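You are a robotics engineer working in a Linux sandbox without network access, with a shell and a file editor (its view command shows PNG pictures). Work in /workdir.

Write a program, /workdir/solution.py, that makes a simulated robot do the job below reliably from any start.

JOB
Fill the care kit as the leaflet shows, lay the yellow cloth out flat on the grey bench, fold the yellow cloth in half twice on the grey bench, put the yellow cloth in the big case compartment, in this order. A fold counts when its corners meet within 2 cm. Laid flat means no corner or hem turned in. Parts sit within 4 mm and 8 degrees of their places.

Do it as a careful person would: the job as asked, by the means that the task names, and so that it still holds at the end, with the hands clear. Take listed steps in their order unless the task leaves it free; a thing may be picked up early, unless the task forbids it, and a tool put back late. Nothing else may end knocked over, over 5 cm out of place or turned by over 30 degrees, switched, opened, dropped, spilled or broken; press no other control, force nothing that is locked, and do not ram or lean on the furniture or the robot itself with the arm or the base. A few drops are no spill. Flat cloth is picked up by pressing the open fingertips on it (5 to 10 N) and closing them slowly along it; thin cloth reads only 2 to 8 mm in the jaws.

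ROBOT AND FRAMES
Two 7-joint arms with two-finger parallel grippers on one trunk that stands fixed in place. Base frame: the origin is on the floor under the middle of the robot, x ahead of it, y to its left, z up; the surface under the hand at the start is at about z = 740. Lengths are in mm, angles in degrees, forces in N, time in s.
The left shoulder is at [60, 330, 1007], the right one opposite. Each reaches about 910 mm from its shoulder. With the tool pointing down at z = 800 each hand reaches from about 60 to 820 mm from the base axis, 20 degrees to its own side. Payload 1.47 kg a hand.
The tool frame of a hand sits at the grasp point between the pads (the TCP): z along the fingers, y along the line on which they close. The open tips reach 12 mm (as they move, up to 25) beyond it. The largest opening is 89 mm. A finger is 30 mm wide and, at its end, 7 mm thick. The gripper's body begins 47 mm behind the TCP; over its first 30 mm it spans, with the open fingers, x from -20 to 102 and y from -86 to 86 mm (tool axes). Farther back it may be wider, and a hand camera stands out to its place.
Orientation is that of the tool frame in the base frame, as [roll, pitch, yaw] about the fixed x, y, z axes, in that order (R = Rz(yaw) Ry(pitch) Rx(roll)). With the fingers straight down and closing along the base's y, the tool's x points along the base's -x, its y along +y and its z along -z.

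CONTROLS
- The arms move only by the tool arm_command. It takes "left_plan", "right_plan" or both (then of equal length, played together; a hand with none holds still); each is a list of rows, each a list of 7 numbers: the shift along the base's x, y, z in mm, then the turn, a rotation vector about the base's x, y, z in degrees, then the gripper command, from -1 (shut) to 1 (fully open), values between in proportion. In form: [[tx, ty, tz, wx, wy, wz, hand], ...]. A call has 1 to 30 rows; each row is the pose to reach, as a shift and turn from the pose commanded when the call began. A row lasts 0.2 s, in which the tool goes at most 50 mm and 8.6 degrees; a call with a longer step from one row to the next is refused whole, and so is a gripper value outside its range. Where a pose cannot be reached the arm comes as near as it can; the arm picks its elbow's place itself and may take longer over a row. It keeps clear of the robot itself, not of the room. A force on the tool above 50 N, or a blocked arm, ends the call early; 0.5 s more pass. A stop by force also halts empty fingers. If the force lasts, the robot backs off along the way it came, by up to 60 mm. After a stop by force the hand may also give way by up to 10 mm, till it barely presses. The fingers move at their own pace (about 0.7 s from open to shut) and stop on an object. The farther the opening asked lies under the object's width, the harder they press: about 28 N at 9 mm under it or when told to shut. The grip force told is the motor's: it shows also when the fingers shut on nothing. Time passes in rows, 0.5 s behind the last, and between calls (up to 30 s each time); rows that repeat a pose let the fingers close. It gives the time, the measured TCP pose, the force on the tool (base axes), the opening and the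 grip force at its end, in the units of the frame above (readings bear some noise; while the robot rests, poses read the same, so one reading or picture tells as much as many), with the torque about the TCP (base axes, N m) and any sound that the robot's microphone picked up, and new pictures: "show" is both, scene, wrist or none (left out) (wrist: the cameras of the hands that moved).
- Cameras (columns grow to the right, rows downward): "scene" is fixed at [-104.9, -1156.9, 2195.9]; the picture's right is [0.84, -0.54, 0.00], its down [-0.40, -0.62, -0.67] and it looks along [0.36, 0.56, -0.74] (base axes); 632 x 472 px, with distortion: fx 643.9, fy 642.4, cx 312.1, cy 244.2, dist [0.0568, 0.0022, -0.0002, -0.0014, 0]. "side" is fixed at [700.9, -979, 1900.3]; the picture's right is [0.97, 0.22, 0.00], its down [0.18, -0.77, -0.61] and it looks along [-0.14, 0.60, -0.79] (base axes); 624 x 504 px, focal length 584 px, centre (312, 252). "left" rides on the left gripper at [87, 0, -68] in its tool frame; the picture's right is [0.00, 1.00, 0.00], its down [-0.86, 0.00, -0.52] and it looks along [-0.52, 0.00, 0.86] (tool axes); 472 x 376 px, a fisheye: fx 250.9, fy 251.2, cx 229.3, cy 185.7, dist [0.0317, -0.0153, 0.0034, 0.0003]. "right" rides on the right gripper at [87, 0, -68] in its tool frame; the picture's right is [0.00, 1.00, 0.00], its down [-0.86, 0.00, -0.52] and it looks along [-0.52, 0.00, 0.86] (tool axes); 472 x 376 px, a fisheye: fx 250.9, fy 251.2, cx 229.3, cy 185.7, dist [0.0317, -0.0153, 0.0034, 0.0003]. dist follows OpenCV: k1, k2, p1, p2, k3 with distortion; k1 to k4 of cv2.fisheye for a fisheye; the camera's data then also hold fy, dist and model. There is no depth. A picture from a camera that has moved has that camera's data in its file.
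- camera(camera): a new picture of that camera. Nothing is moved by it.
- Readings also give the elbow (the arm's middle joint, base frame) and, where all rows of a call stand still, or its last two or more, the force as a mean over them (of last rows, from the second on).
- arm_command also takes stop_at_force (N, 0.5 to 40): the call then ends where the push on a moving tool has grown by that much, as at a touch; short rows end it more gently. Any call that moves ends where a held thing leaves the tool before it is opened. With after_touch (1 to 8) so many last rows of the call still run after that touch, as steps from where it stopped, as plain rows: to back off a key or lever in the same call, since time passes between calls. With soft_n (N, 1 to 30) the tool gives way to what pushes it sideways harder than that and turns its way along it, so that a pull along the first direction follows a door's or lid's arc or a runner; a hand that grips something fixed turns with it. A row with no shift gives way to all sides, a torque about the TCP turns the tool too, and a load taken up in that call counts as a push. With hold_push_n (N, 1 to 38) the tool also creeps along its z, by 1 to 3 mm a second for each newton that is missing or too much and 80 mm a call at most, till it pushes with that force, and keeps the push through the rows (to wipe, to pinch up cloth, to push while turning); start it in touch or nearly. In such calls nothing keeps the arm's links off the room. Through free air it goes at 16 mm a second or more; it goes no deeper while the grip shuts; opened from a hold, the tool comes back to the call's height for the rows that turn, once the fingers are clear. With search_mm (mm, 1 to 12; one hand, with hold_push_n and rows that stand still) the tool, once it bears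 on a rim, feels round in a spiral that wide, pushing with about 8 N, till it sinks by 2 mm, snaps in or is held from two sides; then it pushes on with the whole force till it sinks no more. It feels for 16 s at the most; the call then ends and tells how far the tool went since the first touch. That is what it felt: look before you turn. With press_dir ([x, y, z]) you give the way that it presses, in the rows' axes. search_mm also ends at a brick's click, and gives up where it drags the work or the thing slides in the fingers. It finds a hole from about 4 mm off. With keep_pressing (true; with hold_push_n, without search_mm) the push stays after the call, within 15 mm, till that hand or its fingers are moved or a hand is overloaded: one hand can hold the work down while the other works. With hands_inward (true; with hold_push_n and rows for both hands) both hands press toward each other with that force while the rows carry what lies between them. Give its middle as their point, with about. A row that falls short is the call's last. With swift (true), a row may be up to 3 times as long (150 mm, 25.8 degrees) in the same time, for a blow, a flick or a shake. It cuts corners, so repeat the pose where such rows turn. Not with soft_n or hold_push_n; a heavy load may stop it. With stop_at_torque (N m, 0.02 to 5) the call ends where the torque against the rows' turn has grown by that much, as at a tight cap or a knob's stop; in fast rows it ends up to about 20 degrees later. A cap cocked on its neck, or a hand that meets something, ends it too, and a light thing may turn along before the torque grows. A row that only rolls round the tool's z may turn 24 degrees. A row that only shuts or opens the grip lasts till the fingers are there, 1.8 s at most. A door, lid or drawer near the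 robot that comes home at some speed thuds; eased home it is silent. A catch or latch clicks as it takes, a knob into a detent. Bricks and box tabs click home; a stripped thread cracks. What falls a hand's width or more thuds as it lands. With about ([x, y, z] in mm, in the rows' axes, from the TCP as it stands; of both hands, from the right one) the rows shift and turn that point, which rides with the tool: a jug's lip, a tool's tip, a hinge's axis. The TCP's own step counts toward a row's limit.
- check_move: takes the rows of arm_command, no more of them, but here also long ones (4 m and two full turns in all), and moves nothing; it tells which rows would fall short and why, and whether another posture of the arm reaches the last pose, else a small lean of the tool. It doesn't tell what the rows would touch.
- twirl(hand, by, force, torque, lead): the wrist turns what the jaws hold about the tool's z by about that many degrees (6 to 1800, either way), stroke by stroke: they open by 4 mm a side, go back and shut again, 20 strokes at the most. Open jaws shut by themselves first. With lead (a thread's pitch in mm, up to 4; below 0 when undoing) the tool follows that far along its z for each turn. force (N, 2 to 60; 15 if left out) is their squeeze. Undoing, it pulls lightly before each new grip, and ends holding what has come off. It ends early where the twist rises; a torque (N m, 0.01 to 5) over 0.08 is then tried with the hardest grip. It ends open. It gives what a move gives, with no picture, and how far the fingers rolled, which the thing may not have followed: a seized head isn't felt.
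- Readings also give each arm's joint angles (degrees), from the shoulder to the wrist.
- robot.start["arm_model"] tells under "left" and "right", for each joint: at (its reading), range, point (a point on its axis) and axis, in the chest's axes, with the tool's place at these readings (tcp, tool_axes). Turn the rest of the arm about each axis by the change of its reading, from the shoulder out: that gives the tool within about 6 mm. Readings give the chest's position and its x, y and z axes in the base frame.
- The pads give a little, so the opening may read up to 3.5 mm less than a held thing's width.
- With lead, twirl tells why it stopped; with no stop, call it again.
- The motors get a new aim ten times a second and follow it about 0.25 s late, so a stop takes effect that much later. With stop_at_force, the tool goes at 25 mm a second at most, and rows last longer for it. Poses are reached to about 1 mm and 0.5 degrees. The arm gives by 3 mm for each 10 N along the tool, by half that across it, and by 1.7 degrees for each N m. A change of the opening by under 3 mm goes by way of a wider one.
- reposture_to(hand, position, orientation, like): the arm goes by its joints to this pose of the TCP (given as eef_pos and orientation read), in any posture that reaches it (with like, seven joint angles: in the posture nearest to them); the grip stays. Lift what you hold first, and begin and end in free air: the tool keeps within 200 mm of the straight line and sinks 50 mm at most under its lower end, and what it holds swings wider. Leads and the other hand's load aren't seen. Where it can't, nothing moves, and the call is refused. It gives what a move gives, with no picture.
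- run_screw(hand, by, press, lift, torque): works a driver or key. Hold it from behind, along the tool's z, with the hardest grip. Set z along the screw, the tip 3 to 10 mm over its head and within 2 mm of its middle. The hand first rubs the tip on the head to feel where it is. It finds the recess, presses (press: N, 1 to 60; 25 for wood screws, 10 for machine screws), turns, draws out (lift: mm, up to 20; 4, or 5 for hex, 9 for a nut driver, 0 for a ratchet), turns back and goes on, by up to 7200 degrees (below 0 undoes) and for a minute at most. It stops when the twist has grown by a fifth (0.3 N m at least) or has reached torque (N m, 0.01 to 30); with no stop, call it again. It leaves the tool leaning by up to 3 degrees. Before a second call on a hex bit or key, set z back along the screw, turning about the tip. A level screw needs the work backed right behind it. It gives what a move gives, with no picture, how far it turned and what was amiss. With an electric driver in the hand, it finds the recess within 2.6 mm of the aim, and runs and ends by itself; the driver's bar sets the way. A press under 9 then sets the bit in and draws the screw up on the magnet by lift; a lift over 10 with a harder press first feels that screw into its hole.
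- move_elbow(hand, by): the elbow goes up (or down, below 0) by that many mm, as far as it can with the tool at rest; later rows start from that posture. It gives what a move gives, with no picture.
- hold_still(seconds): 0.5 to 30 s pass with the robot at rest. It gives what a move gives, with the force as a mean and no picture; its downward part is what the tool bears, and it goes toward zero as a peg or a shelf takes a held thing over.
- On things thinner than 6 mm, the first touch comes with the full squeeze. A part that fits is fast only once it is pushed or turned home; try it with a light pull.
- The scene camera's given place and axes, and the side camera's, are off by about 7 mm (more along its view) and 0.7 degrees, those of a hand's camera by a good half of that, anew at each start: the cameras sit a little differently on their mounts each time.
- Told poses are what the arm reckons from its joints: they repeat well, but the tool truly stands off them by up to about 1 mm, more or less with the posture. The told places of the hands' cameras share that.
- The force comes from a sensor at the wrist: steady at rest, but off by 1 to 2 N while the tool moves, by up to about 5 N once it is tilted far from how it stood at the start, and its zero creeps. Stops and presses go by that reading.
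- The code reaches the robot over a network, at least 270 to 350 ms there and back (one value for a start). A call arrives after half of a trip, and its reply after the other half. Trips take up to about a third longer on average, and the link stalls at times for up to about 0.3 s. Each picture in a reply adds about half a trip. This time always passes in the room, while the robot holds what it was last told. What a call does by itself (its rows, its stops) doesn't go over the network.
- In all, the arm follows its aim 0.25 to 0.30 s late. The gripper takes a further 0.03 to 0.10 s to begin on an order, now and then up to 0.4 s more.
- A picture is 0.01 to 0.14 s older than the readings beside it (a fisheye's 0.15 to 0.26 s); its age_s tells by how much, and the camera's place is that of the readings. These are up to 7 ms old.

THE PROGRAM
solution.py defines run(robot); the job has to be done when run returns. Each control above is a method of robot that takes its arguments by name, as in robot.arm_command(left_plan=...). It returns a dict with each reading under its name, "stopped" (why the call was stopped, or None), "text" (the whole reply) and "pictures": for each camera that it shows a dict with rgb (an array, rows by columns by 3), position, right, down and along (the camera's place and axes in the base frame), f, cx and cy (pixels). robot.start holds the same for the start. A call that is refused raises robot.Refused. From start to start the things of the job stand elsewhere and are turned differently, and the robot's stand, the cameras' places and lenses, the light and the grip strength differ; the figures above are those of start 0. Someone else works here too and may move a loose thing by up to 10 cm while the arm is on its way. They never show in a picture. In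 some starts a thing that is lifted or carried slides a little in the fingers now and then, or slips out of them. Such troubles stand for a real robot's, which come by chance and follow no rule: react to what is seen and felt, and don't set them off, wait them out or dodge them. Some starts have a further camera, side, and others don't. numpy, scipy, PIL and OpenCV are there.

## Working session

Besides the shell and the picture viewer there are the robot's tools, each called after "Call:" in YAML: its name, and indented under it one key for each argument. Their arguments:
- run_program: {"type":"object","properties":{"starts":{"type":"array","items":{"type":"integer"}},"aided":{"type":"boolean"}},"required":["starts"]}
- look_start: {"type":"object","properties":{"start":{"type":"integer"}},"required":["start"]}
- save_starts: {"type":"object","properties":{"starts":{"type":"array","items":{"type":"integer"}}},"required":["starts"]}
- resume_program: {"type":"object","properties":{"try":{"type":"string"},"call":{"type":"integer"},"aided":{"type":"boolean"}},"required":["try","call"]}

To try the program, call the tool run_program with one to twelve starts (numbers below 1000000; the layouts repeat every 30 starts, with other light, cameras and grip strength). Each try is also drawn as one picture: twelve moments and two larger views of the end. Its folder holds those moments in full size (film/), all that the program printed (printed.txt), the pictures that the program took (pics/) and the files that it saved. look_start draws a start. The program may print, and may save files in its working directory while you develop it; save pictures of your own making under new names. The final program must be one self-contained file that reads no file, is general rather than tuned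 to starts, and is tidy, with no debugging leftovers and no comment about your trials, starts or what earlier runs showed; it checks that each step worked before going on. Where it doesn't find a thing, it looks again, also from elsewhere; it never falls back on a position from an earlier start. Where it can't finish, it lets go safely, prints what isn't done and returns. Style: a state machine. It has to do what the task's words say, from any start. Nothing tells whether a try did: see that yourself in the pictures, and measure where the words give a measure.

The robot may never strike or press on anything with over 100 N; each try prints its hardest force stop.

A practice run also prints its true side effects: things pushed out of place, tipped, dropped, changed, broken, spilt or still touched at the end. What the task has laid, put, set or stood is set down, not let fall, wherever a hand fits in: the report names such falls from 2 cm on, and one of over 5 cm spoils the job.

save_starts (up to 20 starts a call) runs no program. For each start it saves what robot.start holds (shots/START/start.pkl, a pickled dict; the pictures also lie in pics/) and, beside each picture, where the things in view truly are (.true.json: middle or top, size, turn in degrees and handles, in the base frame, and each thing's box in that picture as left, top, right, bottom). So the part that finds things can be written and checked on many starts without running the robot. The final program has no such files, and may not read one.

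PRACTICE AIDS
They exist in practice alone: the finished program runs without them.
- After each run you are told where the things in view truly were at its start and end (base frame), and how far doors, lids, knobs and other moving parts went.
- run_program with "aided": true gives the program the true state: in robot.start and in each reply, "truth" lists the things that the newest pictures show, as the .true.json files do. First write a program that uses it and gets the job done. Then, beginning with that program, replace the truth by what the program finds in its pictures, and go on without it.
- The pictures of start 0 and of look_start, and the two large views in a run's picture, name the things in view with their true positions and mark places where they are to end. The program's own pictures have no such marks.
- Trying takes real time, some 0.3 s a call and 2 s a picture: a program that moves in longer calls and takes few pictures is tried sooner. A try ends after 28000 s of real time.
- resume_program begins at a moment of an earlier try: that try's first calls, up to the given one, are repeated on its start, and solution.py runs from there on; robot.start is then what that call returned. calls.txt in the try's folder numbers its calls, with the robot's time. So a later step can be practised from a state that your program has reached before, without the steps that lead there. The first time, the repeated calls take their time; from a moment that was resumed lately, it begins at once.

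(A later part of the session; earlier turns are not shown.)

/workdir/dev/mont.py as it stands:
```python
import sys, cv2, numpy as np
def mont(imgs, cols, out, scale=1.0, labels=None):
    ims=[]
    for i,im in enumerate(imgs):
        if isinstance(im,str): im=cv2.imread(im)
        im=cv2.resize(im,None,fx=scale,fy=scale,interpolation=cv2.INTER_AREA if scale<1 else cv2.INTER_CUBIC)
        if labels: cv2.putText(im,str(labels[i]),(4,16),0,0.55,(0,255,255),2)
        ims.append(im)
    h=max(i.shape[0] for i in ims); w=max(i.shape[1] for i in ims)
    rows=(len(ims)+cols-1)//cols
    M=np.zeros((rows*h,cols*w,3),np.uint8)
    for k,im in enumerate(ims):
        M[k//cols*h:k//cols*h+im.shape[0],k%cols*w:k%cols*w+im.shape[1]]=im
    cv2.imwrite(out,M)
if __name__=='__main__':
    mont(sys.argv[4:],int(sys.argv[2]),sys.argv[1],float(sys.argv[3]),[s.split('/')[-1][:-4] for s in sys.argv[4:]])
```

Call:
run_program:
  starts: [6,13,27,16,24,29]
  aided: true

```text
start 6: the program ran to its end; ended at 66 s after 26 calls; force stops 0; side effects: none; picture: runs/005_start6/film.png
truly, at the start (base frame, mm): wax tin middle [528.0, -167.0, 765.0], turned 108.0 degrees; round sponge middle [522.0, -251.0, 767.0], turned -178.0 degrees; oil bottle middle [486.0, -462.0, 790.0], turned 59.0 degrees; grease tub middle [581.0, -248.0, 770.0], turned 63.0 degrees; paint bottle middle [591.0, -313.0, 777.0], turned -32.0 degrees; saddle brush middle [577.0, -424.0, 768.0], turned -14.0 degrees; yellow cloth middle [458.0, 273.0, 758.0], its own corners [[339.0, 258.0, 741.0], [446.0, 262.0, 741.0], [582.0, 349.0, 741.0], [474.0, 198.0, 741.0]], 24% lying open; grey bench top [585.0, -150.0, 740.0], turned -90.0 degrees; big case compartment top [343.0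, -287.0, 757.0], turned -90.0 degrees; care kit work board middle [415.0, -350.0, 746.0], turned -90.0 degrees; care kit case middle [343.0, -350.0, 767.0], turned -90.0 degrees
truly, at the end (base frame, mm): wax tin middle [533.0, -173.0, 765.0], turned 99.0 degrees; round sponge middle [522.0, -251.0, 767.0], turned -178.0 degrees; oil bottle middle [486.0, -462.0, 790.0], turned 59.0 degrees; grease tub middle [581.0, -248.0, 770.0], turned 63.0 degrees; paint bottle middle [591.0, -313.0, 777.0], turned -32.0 degrees; saddle brush middle [577.0, -424.0, 768.0], turned -14.0 degrees; yellow cloth middle [509.0, 77.0, 742.0], its own corners [[561.0, -144.0, 744.0], [373.0, 81.0, 743.0], [553.0, 306.0, 742.0], [381.0, 62.0, 741.0]], 48% lying open; grey bench top [585.0, -150.0, 740.0], turned -90.0 degrees; big case compartment top [343.0, -287.0, 757.0], turned -90.0 degrees; care kit work board middle [415.0, -350.0, 746.0], turned -90.0 degrees; care kit case middle [343.0, -350.0, 767.0], turned -90.0 degrees; care kit leaflet middle [774.0, -333.0, 873.0], turned -95.0 degrees
............................................................................................................................................................................................................................................................................................................................................................................................................................................................................................................................................................................................................................................................................................................................................................................................................................................................................................................................................................................................................................................................................................................................................................................................................................................................................................................................................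.......................................................................................................................................................................................................................................................................................................................................................................................................................................................................................................................................................................................................................................................................................................................................................................................................................................................................................................................................................................................................................................................................................................................................................................................................................................................

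start 13: the program crashed; ended at 52 s after 15 calls; force stops 0; side effects: care cloth is still touched; picture: runs/005_start13/film.png
truly, at the start (base frame, mm): wax tin middle [580.0, -214.0, 765.0], turned -155.0 degrees; round sponge middle [579.0, -560.0, 755.0], turned -27.0 degrees; oil bottle middle [540.0, -455.0, 790.0], turned -54.0 degrees; grease tub middle [501.0, -306.0, 770.0], turned 134.0 degrees; paint bottle middle [626.0, -478.0, 752.0], turned 88.0 degrees; saddle brush middle [578.0, -323.0, 768.0], turned -78.0 degrees; yellow cloth middle [520.0, 283.0, 762.0], its own corners [[404.0, 265.0, 741.0], [515.0, 280.0, 740.0], [612.0, 372.0, 741.0], [484.0, 254.0, 788.0]], 21% lying open; grey bench top [585.0, -150.0, 740.0], turned -90.0 degrees; big case compartment top [343.0, -287.0, 757.0], turned -90.0 degrees; care kit work board middle [415.0, -350.0, 746.0], turned -90.0 degrees; care kit leaflet middle [766.0, -364.0, 873.0], turned -87.0 degrees; care kit case middle [343.0, -350.0, 767.0], turned -90.0 degrees
truly, at the end (base frame, mm): wax tin middle [580.0, -214.0, 765.0], turned -155.0 degrees; round sponge middle [579.0, -560.0, 755.0], turned -27.0 degrees; oil bottle middle [540.0, -455.0, 790.0], turned -54.0 degrees; grease tub middle [501.0, -306.0, 770.0], turned 134.0 degrees; paint bottle middle [626.0, -478.0, 752.0], turned 88.0 degrees; saddle brush middle [578.0, -323.0, 768.0], turned -78.0 degrees; yellow cloth middle [430.0, 150.0, 805.0], its own corners [[428.0, -36.0, 838.0], [358.0, 147.0, 741.0], [417.0, 342.0, 886.0], [378.0, 150.0, 741.0]], 21% lying open; grey bench top [585.0, -150.0, 740.0], turned -90.0 degrees; big case compartment top [343.0, -287.0, 757.0], turned -90.0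 degrees; care kit work board middle [415.0, -350.0, 746.0], turned -90.0 degrees; care kit case middle [343.0, -350.0, 767.0], turned -90.0 degrees
ged by as much as was asked; the commanded pose now lies on the row's line, as far along as the tool got
pinch 13.8 45.3 [597.7, 356.7, 765.4] 2.5 [-2.0, 0.0, 8.3] None
[18.9 real 29.3] left at [421.1, -80.1, 1185.4] [179.9, 0.0, -90.3] w 2.5 F [0.1, 0.0, -0.1] None
[23.6 real 23.3] left at [422.8, 330.3, 790.0] [179.8, -0.1, -90.3] w 2.5 F [0.0, -0.2, 0.1] None
[26.5 real 12.4] right want [ 483.  -10. 1000.] at [483.0, -9.8, 1000.1] [-179.6, 0.3, 180.0] w 88.8 gf 0.0 F [-0.6, -0.3, -0.1] None
cam side real 3.5
   CLOTH [[425.0, -46.0, 743.0], [361.0, 135.0, 741.0], [423.0, 350.0, 765.0], [379.0, 143.0, 741.0]] 0.33 779.0 {'centre': [435.0, 150.0, 749.0]}
[28.9 real 6.1] right want [425. -24. 820.] at [481.2, -10.1, 994.6] [179.9, 0.0, 177.3] w 39.5 gf 0.0 F [-0.2, -0.1, -0.1] None
[30.1 real 3.9] right want [425.  -24.  772.4] at [481.2, -10.0, 994.7] [179.9, 0.0, 177.3] w 39.5 gf 0.1 F [-0.3, 0.0, -0.1] None
[40.8 real 39.3] right want [425.  -24.  758.4] at [426.6, -24.3, 765.9] [179.9, 0.0, 177.3] w 39.5 gf 0.1 F [-0.5, 0.2, 1.0] stopped in row 30 (right hand): the force on the tool changed by as much as was asked; the commanded pose now lies on the row's line, as far along as the tool got
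pinch 48.9 34.8 [428.0, -23.4, 766.1] 2.0 [0.4, -0.6, 6.8] None
[50.8 real 9.0] left at [417.0, 321.9, 910.6] [179.9, 0.0, -90.2] w 2.5 F [-0.1, -0.2, -0.1] right at [425.0, -25.3, 869.1] [-179.8, 0.2, 175.0] w 2.0 F [-0.4, 0.2, -0.3] None
cam side real 2.1
   CLOTH [[428.0, -36.0, 838.0], [358.0, 147.0, 741.0], [417.0, 342.0, 886.0], [378.0, 150.0, 741.0]] 0.21 900.0 {'centre': [430.0, 150.0, 805.0]}
Traceback (most recent call last):
  File "solution.py", line 122, in run
    rep = path(b, [{'left': (A(X - 60, Y + half + 70, 1120), None), 'right': (A(X - 60, Y - half - 70, 1120), None)}], step=5, stop_at_force=2.5)
  File "solution.py", line 90, in path
    rep = b.note(b.r.arm_command(**{h + '_plan': rows[h] for h in hands}, **kw))
                 ~~~~~~~~~~~~~~~^^^^^^^^^^^^^^^^^^^^^^^^^^^^^^^^^^^^^^^^^^^^^^^
Refused: the rows must be a list of 1 to 30 entries

start 27: the program ran to its end; ended at 60 s after 26 calls; force stops 0; side effects: none; picture: runs/005_start27/film.png
truly, at the start (base frame, mm): wax tin middle [592.0, -219.0, 765.0], turned -172.0 degrees; round sponge middle [555.0, -383.0, 767.0], turned -95.0 degrees; oil bottle middle [537.0, -583.0, 790.0], turned -32.0 degrees; grease tub middle [498.0, -269.0, 770.0], turned 171.0 degrees; paint bottle middle [599.0, -280.0, 777.0], turned -89.0 degrees; saddle brush middle [519.0, -524.0, 768.0], turned -12.0 degrees; yellow cloth middle [446.0, 202.0, 759.0], its own corners [[337.0, 167.0, 741.0], [433.0, 199.0, 741.0], [566.0, 307.0, 741.0], [435.0, 150.0, 741.0]], 28% lying open; grey bench top [585.0, -200.0, 740.0], turned -90.0 degrees; big case compartment top [343.0, -337.0, 757.0], turned -90.0 degrees; care kit work board middle [415.0, -400.0, 746.0], turned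 -90.0 degrees; care kit case middle [343.0, -400.0, 767.0], turned -90.0 degrees; care kit leaflet middle [765.0, -378.0, 873.0], turned -88.0 degrees
truly, at the end (base frame, mm): wax tin middle [592.0, -219.0, 765.0], turned -172.0 degrees; round sponge middle [555.0, -383.0, 767.0], turned -95.0 degrees; oil bottle middle [537.0, -583.0, 790.0], turned -32.0 degrees; grease tub middle [498.0, -269.0, 770.0], turned 171.0 degrees; paint bottle middle [599.0, -280.0, 777.0], turned -89.0 degrees; saddle brush middle [519.0, -524.0, 768.0], turned -12.0 degrees; yellow cloth middle [510.0, 20.0, 742.0], its own corners [[576.0, -200.0, 745.0], [395.0, 22.0, 744.0], [560.0, 246.0, 741.0], [363.0, 20.0, 741.0]], 52% lying open; grey bench top [585.0, -200.0, 740.0], turned -90.0 degrees; big case compartment top [343.0, -337.0, 757.0], turned -90.0 degrees; care kit work board middle [415.0, -400.0, 746.0], turned -90.0 degrees; care kit case middle [343.0, -400.0, 767.0], turned -90.0 degrees; care kit leaflet middle [765.0, -378.0, 873.0], turned -88.0 degrees
....................................................................................................................................................................................................................................................................................................................................................................................................................................................................................................................................................................................................................................................................................................................................................................................................................................................................................................................................................................................................................................................................................................................................................................................................................................................................................................................................................................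...............................................................................................................................................................................................................................................................................................................................................................................................................................................................................................................................................................................................................................................................................................................................................................................................................................................................................................................................................................................................................................................................................................................................................................................................................................

start 16: the program ran to its end; ended at 57 s after 25 calls; force stops 0; side effects: none; picture: runs/005_start16/film.png
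truly, at the start (base frame, mm): wax tin middle [547.0, -180.0, 765.0], turned 94.0 degrees; round sponge middle [505.0, -310.0, 767.0], turned -90.0 degrees; oil bottle middle [574.0, -448.0, 790.0], turned 82.0 degrees; grease tub middle [493.0, -370.0, 770.0], turned -25.0 degrees; paint bottle middle [502.0, -507.0, 777.0], turned 165.0 degrees; saddle brush middle [599.0, -291.0, 768.0], turned -79.0 degrees; yellow cloth middle [484.0, 216.0, 760.0], its own corners [[381.0, 152.0, 741.0], [468.0, 211.0, 740.0], [572.0, 340.0, 741.0], [494.0, 154.0, 741.0]], 27% lying open; grey bench top [585.0, -150.0, 740.0], turned -90.0 degrees; big case compartment top [343.0, -287.0, 757.0], turned -90.0 degrees; care kit work board middle [415.0, -350.0, 746.0], turned -90.0 degrees; care kit case middle [343.0, -350.0, 767.0], turned -90.0 degrees; care kit leaflet middle [744.0, -346.0, 873.0], turned -90.0 degrees
truly, at the end (base frame, mm): wax tin middle [547.0, -180.0, 765.0], turned 94.0 degrees; round sponge middle [505.0, -310.0, 767.0], turned -90.0 degrees; oil bottle middle [574.0, -448.0, 790.0], turned 82.0 degrees; grease tub middle [493.0, -370.0, 770.0], turned -25.0 degrees; paint bottle middle [502.0, -507.0, 777.0], turned 165.0 degrees; saddle brush middle [599.0, -291.0, 768.0], turned -79.0 degrees; yellow cloth middle [513.0, 73.0, 742.0], its own corners [[379.0, -103.0, 741.0], [356.0, 208.0, 741.0], [653.0, 239.0, 742.0], [675.0, -65.0, 743.0]], 93% lying open; grey bench top [585.0, -150.0, 740.0], turned -90.0 degrees; big case compartment top [343.0, -287.0, 757.0], turned -90.0 degrees; care kit work board middle [415.0, -350.0, 746.0], turned -90.0 degrees; care kit case middle [343.0, -350.0, 767.0], turned -90.0 degrees; care kit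 leaflet middle [744.0, -346.0, 873.0], turned -90.0 degrees
...................................................................................................................................................................................................................................................................................................................................................................................................................................................................................................................................................................................................................................................................................................................................................................................................................................................................................................................................................................................................................................................................................................................................................................................................................................................................................................................................................................................................................................................................................................................................................................................................................................................................................................................................................................................................................................................................................................................................................................................................................................................................................................................................................................................................................................................................................................................................................................................................................................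................................................................................................................................................................

start 24: the program ran to its end; ended at 57 s after 25 calls; force stops 0; side effects: none; picture: runs/005_start24/film.png
truly, at the start (base frame, mm): wax tin middle [570.0, -134.0, 753.0], turned -48.0 degrees; round sponge middle [644.0, -263.0, 767.0], turned 75.0 degrees; oil bottle middle [669.0, -464.0, 778.0], turned -173.0 degrees; grease tub middle [551.0, -366.0, 770.0], turned -96.0 degrees; paint bottle middle [569.0, -425.0, 777.0], turned -123.0 degrees; saddle brush middle [623.0, -350.0, 768.0], turned -90.0 degrees; yellow cloth middle [535.0, 198.0, 760.0], its own corners [[416.0, 183.0, 741.0], [525.0, 190.0, 741.0], [621.0, 301.0, 741.0], [529.0, 127.0, 741.0]], 26% lying open; grey bench top [635.0, -150.0, 740.0], turned -90.0 degrees; big case compartment top [393.0, -287.0, 757.0], turned -90.0 degrees; care kit work board middle [465.0, -350.0, 746.0], turned -90.0 degrees; care kit case middle [393.0, -350.0, 767.0], turned -90.0 degrees; care kit leaflet middle [810.0, -355.0, 873.0], turned -90.0 degrees
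truly, at the end (base frame, mm): wax tin middle [570.0, -134.0, 753.0], turned -48.0 degrees; round sponge middle [644.0, -263.0, 767.0], turned 75.0 degrees; oil bottle middle [669.0, -464.0, 778.0], turned -173.0 degrees; grease tub middle [551.0, -366.0, 770.0], turned -96.0 degrees; paint bottle middle [569.0, -425.0, 777.0], turned -123.0 degrees; saddle brush middle [623.0, -350.0, 768.0], turned -90.0 degrees; yellow cloth middle [478.0, 235.0, 754.0], its own corners [[362.0, 183.0, 741.0], [514.0, 224.0, 740.0], [666.0, 275.0, 744.0], [396.0, 285.0, 741.0]], 33% lying open; grey bench top [635.0, -150.0, 740.0], turned -90.0 degrees; big case compartment top [393.0, -287.0, 757.0], turned -90.0 degrees; care kit work board middle [465.0, -350.0, 746.0], turned -90.0 degrees; care kit case middle [393.0, -350.0, 767.0], turned -90.0 degrees; care kit leaflet middle [810.0, -355.0, 873.0], turned -90.0 degrees
..........................................................................................................................................................................................................................................................................................................................................................................................................................................................................................................................................................................................................................................................................................................................................................................................................................................................................................................................................................................................................................................................................................................................................................................................................................................................................................................................................................................................................................................................................................................................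.........................................................................................................................................................................................................................................................................................................................................................................................................................................................................................................................................................................................................................................................................................................................................................................................................................................................................................................................................................................................................................................................................

start 29: the program ran to its end; ended at 57 s after 25 calls; force stops 0; side effects: none; picture: runs/005_start29/film.png
truly, at the start (base frame, mm): wax tin middle [585.0, -274.0, 765.0], turned 28.0 degrees; round sponge middle [552.0, -546.0, 767.0], turned 9.0 degrees; oil bottle middle [577.0, -387.0, 790.0], turned 133.0 degrees; grease tub middle [500.0, -440.0, 770.0], turned -90.0 degrees; paint bottle middle [617.0, -506.0, 765.0], turned 73.0 degrees; saddle brush middle [524.0, -631.0, 756.0], turned 45.0 degrees; yellow cloth middle [501.0, 232.0, 755.0], its own corners [[391.0, 187.0, 741.0], [483.0, 216.0, 741.0], [606.0, 336.0, 741.0], [525.0, 160.0, 741.0]], 25% lying open; grey bench top [585.0, -200.0, 740.0],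 turned -90.0 degrees; big case compartment top [343.0, -337.0, 757.0], turned -90.0 degrees; care kit work board middle [415.0, -400.0, 746.0], turned -90.0 degrees; care kit case middle [343.0, -400.0, 767.0], turned -90.0 degrees; care kit leaflet middle [756.0, -375.0, 873.0], turned -90.0 degrees
truly, at the end (base frame, mm): wax tin middle [585.0, -274.0, 765.0], turned 28.0 degrees; round sponge middle [552.0, -546.0, 767.0], turned 9.0 degrees; oil bottle middle [577.0, -387.0, 790.0], turned 133.0 degrees; grease tub middle [500.0, -440.0, 770.0], turned -90.0 degrees; paint bottle middle [617.0, -506.0, 765.0], turned 73.0 degrees; saddle brush middle [524.0, -631.0, 756.0], turned 45.0 degrees; yellow cloth middle [466.0, -126.0, 752.0], its own corners [[406.0, -226.0, 758.0], [388.0, -80.0, 742.0], [465.0, -178.0, 741.0], [637.0, -154.0, 755.0]], 38% lying open; grey bench top [585.0, -200.0, 740.0], turned -90.0 degrees; big case compartment top [343.0, -337.0, 757.0], turned -90.0 degrees; care kit work board middle [415.0, -400.0, 746.0], turned -90.0 degrees; care kit case middle [343.0, -400.0, 767.0], turned -90.0 degrees; care kit leaflet middle [756.0, -375.0, 873.0], turned -90.0 degrees
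................................................................................................................................................................................................................................................................................................................................................................................................................................................................................................................................................................................................................................................................................................................................................................................................................................................................................................................................................................................................................................................................................................................................................................................................................................................................................................................................................................................................................................................................................................................................................................................................................................................................................................................................................................................................................................................................................................................................................................................................................................................................................................................................................................................................................................................................................................................................................................................................................................................................................................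...................................................................................................
```

```bash
cd /workdir; for s in 16 6; do cut -c1-250 runs/005_start$s/printed.txt | grep -v '^cam' | head -28 | tail -24; echo; done; for s in 24 29; do grep -E 'pinch|CLOTH|dist' runs/005_start$s/printed.txt | cut -c1-200; done; grep "stopped" runs/005_start16/printed.txt | tail -2 | cut -c1-900; python3 dev/mont.py v/a.png 5 0.62 $(for s in 16 6 27; do ls runs/005_start$s/pics/*_side.png | grep -v /000_; done)
```

```text
pinch 14.3 41.7 [560.4, 322.6, 766.0] 2.1 [-0.4, 0.5, 7.0] None
[15.7 real 5.6] left at [559.2, 322.3, 781.7] [-179.7, 0.4, -125.3] w 2.1 F [0.1, -0.1, -0.2] None
   CLOTH [[381.0, 152.0, 741.0], [468.0, 211.0, 740.0], [572.0, 341.0, 756.0], [494.0, 153.0, 741.0]] 0.26 796.0 {'centre': [483.0, 219.0, 760.0]}
[19.4 real 12.2] right want [ 483.  -10. 1000.] at [482.8, -9.9, 1000.5] [-180.0, 0.0, -179.9] w 88.8 gf 0.0 F [0.1, 0.1, 0.1] None
[22.6 real 12.7] right want [490.4 174.7 820. ] at [490.0, 173.5, 819.6] [-179.8, 0.1, 99.3] w 40.3 gf 0.1 F [0.2, -0.1, 0.2] None
[24.6 real 8.8] right want [490.4 174.7 772.4] at [490.4, 175.7, 773.3] [180.0, 0.0, 99.4] w 40.3 gf 0.0 F [-0.1, 0.0, 0.3] None
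[26.7 real 9.9] right want [490.4 174.7 758.4] at [491.1, 176.0, 765.2] [180.0, 0.0, 99.4] w 40.3 gf 0.1 F [-0.6, -0.2, 1.0] stopped in row 6 (right hand): the force on the tool changed by as much as was asked; the commanded pose now lies on the row'
pinch 35.0 37.4 [491.6, 176.6, 765.6] 1.7 [0.3, 0.4, 6.6] None
[38.2 real 17.9] left at [362.8, 190.2, 1119.5] [-179.8, 0.1, -134.8] w 2.1 F [0.3, 0.2, 0.0] right at [362.8, -11.8, 1114.5] [-179.8, -0.1, 134.8] w 1.7 F [0.5, -0.7, 0.2] None
   CLOTH [[400.0, -11.0, 868.0], [329.0, 203.0, 853.0], [379.0, 206.0, 1094.0], [387.0, -39.0, 1104.0]] 0.22 1108.0 {'centre': [347.0, 81.0, 980.0]}
[41.4 real 10.1] left at [363.0, 227.9, 1120.5] [-179.7, -0.1, -134.8] w 2.1 F [0.3, -1.5, 0.1] right at [361.4, -46.6, 1117.6] [-179.6, -0.1, 134.8] w 1.7 F [0.1, 1.7, -0.3] stopped in row 10 (left hand): the force on the tool changed by as much as 
[0.3, -1.5, 0.0] [-0.1, 1.4, 0.1] dist [  1.7 274.4   2.8]
   CLOTH [[384.0, -59.0, 865.0], [331.0, 216.0, 855.0], [378.0, 242.0, 1091.0], [390.0, -67.0, 1103.0]] 0.21 1109.0 {'centre': [340.0, 81.0, 991.0]}
[48.2 real 19.2] left at [632.8, 226.0, 767.4] [-179.8, -0.1, -134.9] w 2.1 F [0.2, -0.7, 0.3] right at [633.6, -45.8, 767.7] [-179.7, 0.2, 134.9] w 1.7 F [-0.3, 0.8, 0.6] None
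   CLOTH [[381.0, -104.0, 741.0], [356.0, 208.0, 741.0], [648.0, 241.0, 740.0], [663.0, -65.0, 754.0]] 0.88 760.0 {'centre': [512.0, 73.0, 742.0]}
[50.5 real 6.2] left at [632.6, 226.0, 767.5] [-179.8, -0.1, -134.9] w 35.3 F [0.4, 0.4, 0.2] right at [633.7, -45.4, 768.0] [-179.7, 0.2, 134.9] w 34.9 F [0.0, 0.3, 0.4] None
[52.0 real 4.1] left at [632.8, 225.8, 827.8] [-179.8, -0.1, -134.9] w 35.3 F [-0.2, 0.3, -0.2] right at [634.3, -46.2, 827.7] [-179.7, 0.2, 134.8] w 34.9 F [0.2, 0.0, 0.7] None
[55.2 real 5.4] left at [552.9, 239.8, 1049.2] [179.8, 0.0, 179.9] w 88.8 F [0.4, 0.3, 0.3] right at [422.6, -208.1, 1050.1] [-179.9, 0.1, -180.0] w 88.4 F [0.0, 0.1, 0.4] None
   CLOTH [[379.0, -103.0, 741.0], [356.0, 208.0, 741.0], [653.0, 239.0, 742.0], [675.0, -65.0, 743.0]] 0.93 751.0 {'centre': [513.0, 73.0, 742.0]}
{'stopped': None, 'text': 'right hand would fall short: row 2 (row 2: joint 7 at its end (1 is at the shoulder); short by 338.0 mm and 51.0 degrees; no clear posture reaches the last pose from here)', 'right hand would fall short': 'row 2 (row 2: joi
{'stopped': None, 'text': 'every row is in reach', 'every row is in reach': '', 'truth': [{'name': 'wax tin', 'centre': [547.0, -180.0, 765.0], 'size': [55.0, 55.0, 26.0], 'yaw': 94.0, 'tilt': 0, 'foot_top_z': [752.0, 778.0]}, {'name': 'round sponge'


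..........................................................................................................................................................................................................................................................

pinch 11.5 23.0 [564.8, 338.0, 766.2] 1.8 [0.2, -0.2, 6.6] None
[16.3 real 35.9] left at [421.6, -79.8, 1185.7] [179.9, -0.5, -90.3] w 1.8 F [0.2, 0.1, 0.2] None
[21.0 real 24.0] left at [422.5, 330.5, 789.8] [180.0, -0.5, -90.3] w 1.8 F [0.4, -0.2, 0.0] None
[24.2 real 13.6] right want [ 483.  -10. 1000.] at [483.7, -10.6, 1001.0] [180.0, 0.1, 180.0] w 88.9 gf 0.0 F [-0.1, 0.3, -0.2] None
   CLOTH [[318.0, -85.0, 741.0], [442.0, 96.0, 741.0], [430.0, 343.0, 755.0], [468.0, 97.0, 741.0]] 0.48 769.0 {'centre': [408.0, 109.0, 747.0]}
[29.4 real 15.6] right want [318. -63. 820.] at [317.1, -62.1, 819.0] [179.8, -0.1, 90.0] w 39.5 gf 0.1 F [0.4, 0.0, 0.0] None
[30.8 real 5.5] right want [318.  -63.  772.4] at [318.7, -63.0, 772.1] [-179.8, 0.1, 90.0] w 39.5 gf 0.1 F [-0.5, 0.0, -0.3] None
[32.9 real 6.8] right want [318.  -63.  758.4] at [318.2, -63.0, 765.7] [180.0, 0.0, 90.1] w 39.5 gf 0.0 F [-0.2, 0.0, 0.4] stopped in row 6 (right hand): the force on the tool changed by as much as was asked; the commanded pose now lies on the row's
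pinch 41.3 32.2 [319.5, -61.1, 765.5] 2.4 [0.4, -0.3, 7.3] None
[44.2 real 15.4] left at [363.5, 240.1, 1119.7] [-179.9, -0.2, -90.3] w 1.8 F [0.3, 0.0, -0.5] right at [361.8, -61.8, 1117.3] [-179.9, 0.1, 90.3] w 2.4 F [0.2, 0.0, -0.7] None
   CLOTH [[362.0, -82.0, 1090.0], [363.0, 73.0, 869.0], [358.0, 253.0, 1084.0], [389.0, 51.0, 871.0]] 0.2 1115.0 {'centre': [362.0, 77.0, 997.0]}
[48.5 real 14.9] left at [362.7, 309.6, 1120.5] [-179.9, -0.3, -89.9] w 1.8 F [0.2, -2.0, 0.2] right at [362.6, -130.0, 1120.4] [-179.9, 0.1, 90.4] w 2.4 F [0.1, 2.0, -0.4] None
[0.2, -2.0, 0.4] [-0.1, 1.8, -0.3] dist [2.000e-01 4.396e+02 2.000e-01]
   CLOTH [[363.0, -150.0, 1093.0], [369.0, 80.0, 918.0], [357.0, 318.0, 1084.0], [364.0, 60.0, 922.0]] 0.1 1117.0 {'centre': [363.0, 77.0, 1050.0]}
[55.5 real 21.1] left at [553.6, 307.7, 769.7] [180.0, 0.0, -89.9] w 1.8 F [-1.0, -1.7, 3.8] right at [552.9, -128.0, 768.4] [-179.6, 0.0, 90.4] w 2.1 F [-0.3, 1.1, 1.0] None
   CLOTH [[553.0, -145.0, 740.0], [373.0, 81.0, 743.0], [544.0, 318.0, 740.0], [380.0, 62.0, 741.0]] 0.45 765.0 {'centre': [508.0, 78.0, 744.0]}
[58.8 real 10.4] left at [554.2, 307.3, 771.0] [179.9, 0.1, -89.9] w 34.3 F [0.0, -0.4, 0.2] right at [552.8, -128.3, 768.5] [-179.6, 0.0, 90.3] w 35.3 F [0.0, -0.1, -0.1] None
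[60.4 real 5.0] left at [552.3, 307.9, 828.0] [180.0, 0.1, -90.0] w 34.3 F [0.4, -0.1, 0.6] right at [553.2, -128.0, 828.3] [-179.7, 0.0, 90.3] w 35.3 F [0.1, -0.3, -0.7] None
[63.7 real 5.3] left at [553.1, 239.7, 1050.5] [179.7, -0.1, -180.0] w 88.9 F [-0.1, -0.2, 0.2] right at [422.3, -210.5, 1050.0] [-179.9, 0.5, -179.8] w 88.9 F [-0.1, -0.4, -0.2] None
   CLOTH [[561.0, -144.0, 744.0], [373.0, 81.0, 743.0], [553.0, 306.0, 742.0], [381.0, 62.0, 741.0]] 0.48 754.0 {'centre': [509.0, 77.0, 742.0]}
{'stopped': None, 'text': 'right hand would fall short: row 2 (row 2: joint 7 at its end (1 is at the shoulder); short by 337.0 mm and 51.0 degrees; no clear posture reaches the last pose from here)', 'right hand would fall short': 'row 2 (row 2: joi
{'stopped': None, 'text': 'every row is in reach', 'every row is in reach': '', 'truth': [{'name': 'wax tin', 'centre': [533.0, -173.0, 765.0], 'size': [55.0, 55.0, 26.0], 'yaw': 99.0, 'tilt': 0, 'foot_top_z': [752.0, 778.0]}, {'name': 'round sponge'



pinch 10.2 23.3 [609.1, 283.3, 765.5] 1.5 [-1.0, -0.3, 7.9] None
   CLOTH [[416.0, 183.0, 741.0], [525.0, 189.0, 741.0], [606.0, 301.0, 745.0], [544.0, 120.0, 741.0]] 0.26 798.0 {'centre': [536.0, 202.0, 760.0]}
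pinch 32.6 43.4 [544.1, 152.5, 778.1] 0.4 [-1.2, 0.3, 7.0] None
   CLOTH [[353.0, 164.0, 741.0], [417.0, 222.0, 856.0], [421.0, 198.0, 1082.0], [431.0, 139.0, 818.0]] 0.13 1109.0 {'centre': [394.0, 166.0, 907.0]}
[-0.1, -0.1, 0.0] [-0.2, 0.1, 0.3] dist [ 1.0e-01  3.4e+02 -1.2e+00]
   CLOTH [[354.0, 183.0, 741.0], [369.0, 280.0, 850.0], [422.0, 268.0, 1077.0], [422.0, 247.0, 811.0]] 0.11 1105.0 {'centre': [386.0, 233.0, 903.0]}
   CLOTH [[362.0, 183.0, 741.0], [514.0, 224.0, 740.0], [660.0, 279.0, 741.0], [396.0, 285.0, 741.0]] 0.33 793.0 {'centre': [479.0, 235.0, 754.0]}
   CLOTH [[362.0, 183.0, 741.0], [514.0, 224.0, 740.0], [666.0, 275.0, 744.0], [396.0, 285.0, 741.0]] 0.33 791.0 {'centre': [478.0, 235.0, 754.0]}
pinch 15.2 42.9 [591.9, 321.8, 765.5] 2.3 [0.6, 0.3, 6.4] None
   CLOTH [[391.0, 187.0, 741.0], [483.0, 216.0, 741.0], [600.0, 342.0, 741.0], [530.0, 159.0, 741.0]] 0.25 789.0 {'centre': [501.0, 233.0, 755.0]}
pinch 33.7 38.0 [523.4, 180.7, 766.3] 2.1 [0.6, 0.3, 7.0] None
   CLOTH [[323.0, -85.0, 834.0], [379.0, -40.0, 741.0], [400.0, -71.0, 799.0], [377.0, -79.0, 1088.0]] 0.13 1098.0 {'centre': [360.0, -58.0, 891.0]}
[-0.2, -0.1, 0.5] [0.2, 0.4, -0.1] dist [4.000e-01 3.389e+02 3.000e-01]
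   CLOTH [[351.0, -152.0, 841.0], [376.0, -73.0, 742.0], [428.0, -151.0, 805.0], [378.0, -145.0, 1094.0]] 0.15 1103.0 {'centre': [358.0, -118.0, 896.0]}
   CLOTH [[408.0, -225.0, 762.0], [388.0, -80.0, 742.0], [465.0, -178.0, 741.0], [647.0, -144.0, 743.0]] 0.39 775.0 {'centre': [468.0, -125.0, 753.0]}
   CLOTH [[406.0, -226.0, 758.0], [388.0, -80.0, 742.0], [465.0, -178.0, 741.0], [637.0, -154.0, 755.0]] 0.38 775.0 {'centre': [466.0, -126.0, 752.0]}
{'stopped': None, 'text': 'right hand would fall short: row 2 (row 2: joint 7 at its end (1 is at the shoulder); short by 338.0 mm and 51.0 degrees; no clear posture reaches the last pose from here)', 'right hand would fall short': 'row 2 (row 2: joint 7 at its end (1 is at the shoulder); short by 338.0 mm and 51.0 degrees; no clear posture reaches the last pose from here)', 'truth': [{'name': 'wax tin', 'centre': [547.0, -180.0, 765.0], 'size': [55.0, 55.0, 26.0], 'yaw': 94.0, 'tilt': 0, 'foot_top_z': [752.0, 778.0]}, {'name': 'round sponge', 'centre': [505.0, -310.0, 767.0], 'size': [42.0, 42.0, 30.0], 'yaw': -90.0, 'tilt': 0, 'foot_top_z': [752.0, 782.0]}, {'name': 'oil bottle', 'centre': [574.0, -448.0, 790.0], 'size': [30.0, 30.0, 76.0], 'yaw': 82.0, 'tilt': 0, 'foot_top_z': [752.0, 828.0]}, {'name': 'grease tub', 'centre': [493.0, -370.0, 770.0], 'size': [36.0, 36.0, 36.0], 'yaw': 
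{'stopped': None, 'text': 'every row is in reach', 'every row is in reach': '', 'truth': [{'name': 'wax tin', 'centre': [547.0, -180.0, 765.0], 'size': [55.0, 55.0, 26.0], 'yaw': 94.0, 'tilt': 0, 'foot_top_z': [752.0, 778.0]}, {'name': 'round sponge', 'centre': [505.0, -310.0, 767.0], 'size': [42.0, 42.0, 30.0], 'yaw': -90.0, 'tilt': 0, 'foot_top_z': [752.0, 782.0]}, {'name': 'oil bottle', 'centre': [574.0, -448.0, 790.0], 'size': [30.0, 30.0, 76.0], 'yaw': 82.0, 'tilt': 0, 'foot_top_z': [752.0, 828.0]}, {'name': 'grease tub', 'centre': [493.0, -370.0, 770.0], 'size': [36.0, 36.0, 36.0], 'yaw': -25.0, 'tilt': 0, 'foot_top_z': [752.0, 788.0]}, {'name': 'paint bottle', 'centre': [502.0, -507.0, 777.0], 'size': [24.0, 24.0, 50.0], 'yaw': 165.0, 'tilt': 0, 'foot_top_z': [752.0, 802.0]}, {'name': 'saddle brush', 'centre': [599.0, -291.0, 768.0], 'size': [94.0, 30.0, 33.0], 'yaw': -79.0, 'tilt
```

View /workdir/v/a.png

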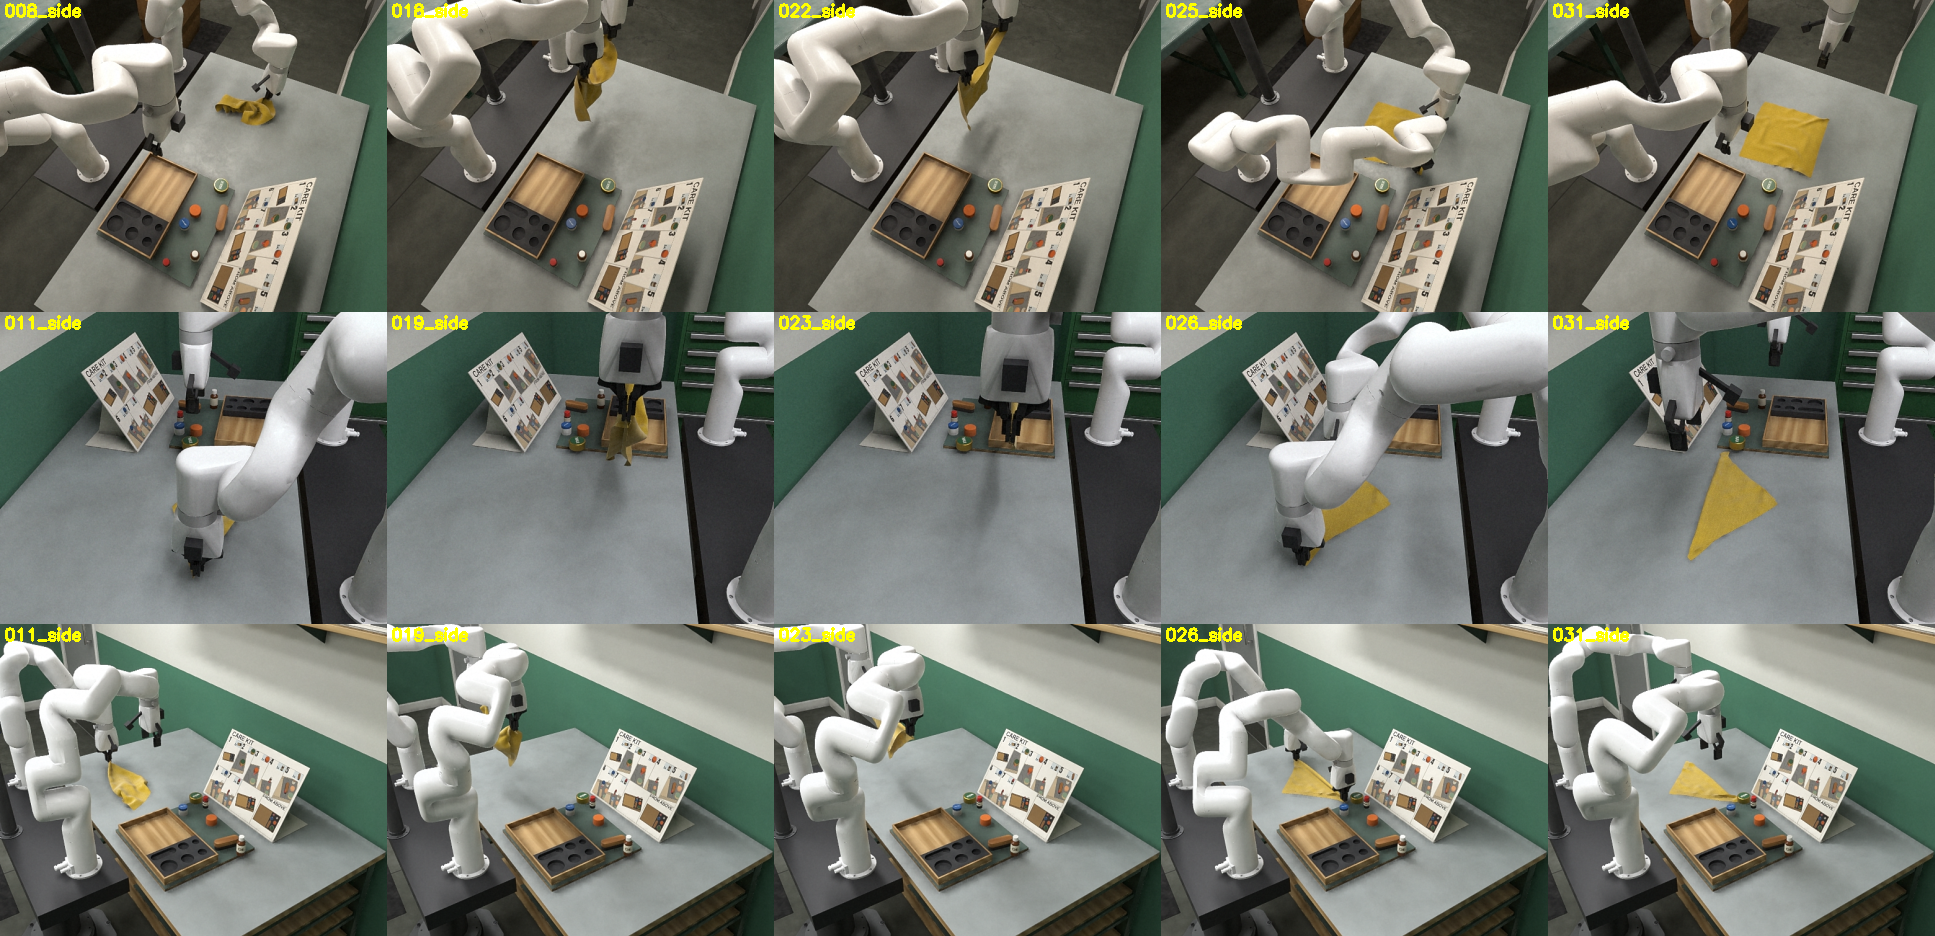

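```bash
cd /workdir; for s in 24 29; do cut -c1-200 runs/005_start$s/printed.txt | grep -v '^cam' | head -15 | tail -11| cut -c1-190; echo; done;  python3 dev/mont.py v/a.png 4 1.0 $(for s in 16 24 29; do ls runs/005_start$s/pics/*_{left,right}.png | grep -v /000_; done) $(ls runs/005_start6/pics/*_{left,right}.png | grep -v /000_ | tail -4)
```

```text
pinch 10.2 23.3 [609.1, 283.3, 765.5] 1.5 [-1.0, -0.3, 7.9] None
[11.5 real 6.8] left at [606.8, 283.4, 780.5] [-179.8, -0.3, -129.7] w 1.5 F [-0.1, 0.0, -0.1] None
   CLOTH [[416.0, 183.0, 741.0], [525.0, 189.0, 741.0], [606.0, 301.0, 745.0], [544.0, 120.0, 741.0]] 0.26 798.0 {'centre': [536.0, 202.0, 760.0]}
[15.2 real 14.6] right want [ 533.  -10. 1000.] at [533.2, -11.0, 999.8] [-180.0, -0.1, 179.9] w 88.8 gf 0.0 F [-0.2, -0.1, 0.3] None
[19.1 real 14.5] right want [541.9 141.9 820. ] at [541.7, 142.4, 820.2] [179.9, 0.2, 95.8] w 40.0 gf 0.0 F [0.0, 0.1, -0.2] None
[20.4 real 5.9] right want [541.9 141.9 772.4] at [542.4, 149.4, 786.5] [178.8, -3.0, 96.2] w 40.0 gf 0.1 F [-5.6, 0.7, 18.1] None
[22.4 real 7.7] right want [541.9 141.9 758.4] at [542.2, 150.2, 783.6] [178.4, -3.9, 96.5] w 40.0 gf 0.2 F [-0.3, -0.1, 0.1] stopped in row 5 (right hand): the force on the tool changed by 
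pinch 32.6 43.4 [544.1, 152.5, 778.1] 0.4 [-1.2, 0.3, 7.0] None
[35.9 real 19.5] left at [412.0, 190.1, 1122.9] [180.0, -0.8, -135.1] w 1.5 F [-0.4, 0.0, 0.2] right at [411.7, -12.6, 1114.6] [-179.6, 1.1, 134.9] w 0.4 F [-0.9, -0.2, 0.7] None
   CLOTH [[353.0, 164.0, 741.0], [417.0, 222.0, 856.0], [421.0, 198.0, 1082.0], [431.0, 139.0, 818.0]] 0.13 1109.0 {'centre': [394.0, 166.0, 907.0]}
[40.9 real 14.1] left at [412.8, 260.2, 1118.6] [179.9, -0.9, -135.1] w 1.5 F [0.0, 0.0, 0.0] right at [412.7, -79.8, 1120.0] [-179.4, 1.2, 134.9] w 0.4 F [0.0, 0.1, 0.3] None

pinch 15.2 42.9 [591.9, 321.8, 765.5] 2.3 [0.6, 0.3, 6.4] None
[16.8 real 5.0] left at [590.5, 321.3, 781.5] [-179.4, 0.2, -135.3] w 0.0 F [0.1, -0.3, 0.1] stopped in row 1 (left hand): the held thing left the tool; the commanded pose is now the measure
   CLOTH [[391.0, 187.0, 741.0], [483.0, 216.0, 741.0], [600.0, 342.0, 741.0], [530.0, 159.0, 741.0]] 0.25 789.0 {'centre': [501.0, 233.0, 755.0]}
[19.2 real 2.8] right want [ 483.  -60. 1000.] at [483.3, -60.9, 1000.3] [-179.8, 0.0, 179.8] w 88.8 gf 0.1 F [0.3, -0.7, 0.3] None
[22.2 real 3.5] right want [522.  179.5 820. ] at [521.5, 181.2, 820.2] [179.6, -0.1, 111.5] w 39.7 gf 0.1 F [0.4, 0.2, -0.3] None
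[23.7 real 5.0] right want [522.  179.5 772.4] at [522.0, 178.7, 771.2] [-179.8, 0.0, 111.4] w 39.7 gf 0.1 F [0.2, -0.2, -0.6] None
[25.6 real 7.8] right want [522.  179.5 758.4] at [522.3, 179.0, 765.9] [-179.8, 0.0, 111.4] w 39.9 gf 0.4 F [0.0, 0.2, 0.9] stopped in row 5 (right hand): the force on the tool changed by a
pinch 33.7 38.0 [523.4, 180.7, 766.3] 2.1 [0.6, 0.3, 7.0] None
[37.5 real 18.0] left at [362.9, 139.9, 1120.0] [-179.9, 0.2, -135.3] w 0.0 F [-0.2, -0.1, 0.2] right at [361.8, -62.2, 1114.1] [-179.2, 0.3, 135.0] w 2.1 F [0.0, 0.4, -0.3] None
   CLOTH [[323.0, -85.0, 834.0], [379.0, -40.0, 741.0], [400.0, -71.0, 799.0], [377.0, -79.0, 1088.0]] 0.13 1098.0 {'centre': [360.0, -58.0, 891.0]}
[41.9 real 12.9] left at [363.5, 210.2, 1120.0] [-179.9, 0.2, -135.2] w 0.0 F [0.0, -0.2, 0.4] right at [362.9, -129.1, 1119.7] [-179.2, 0.3, 135.0] w 2.1 F [0.1, 0.3, -0.1] None
```

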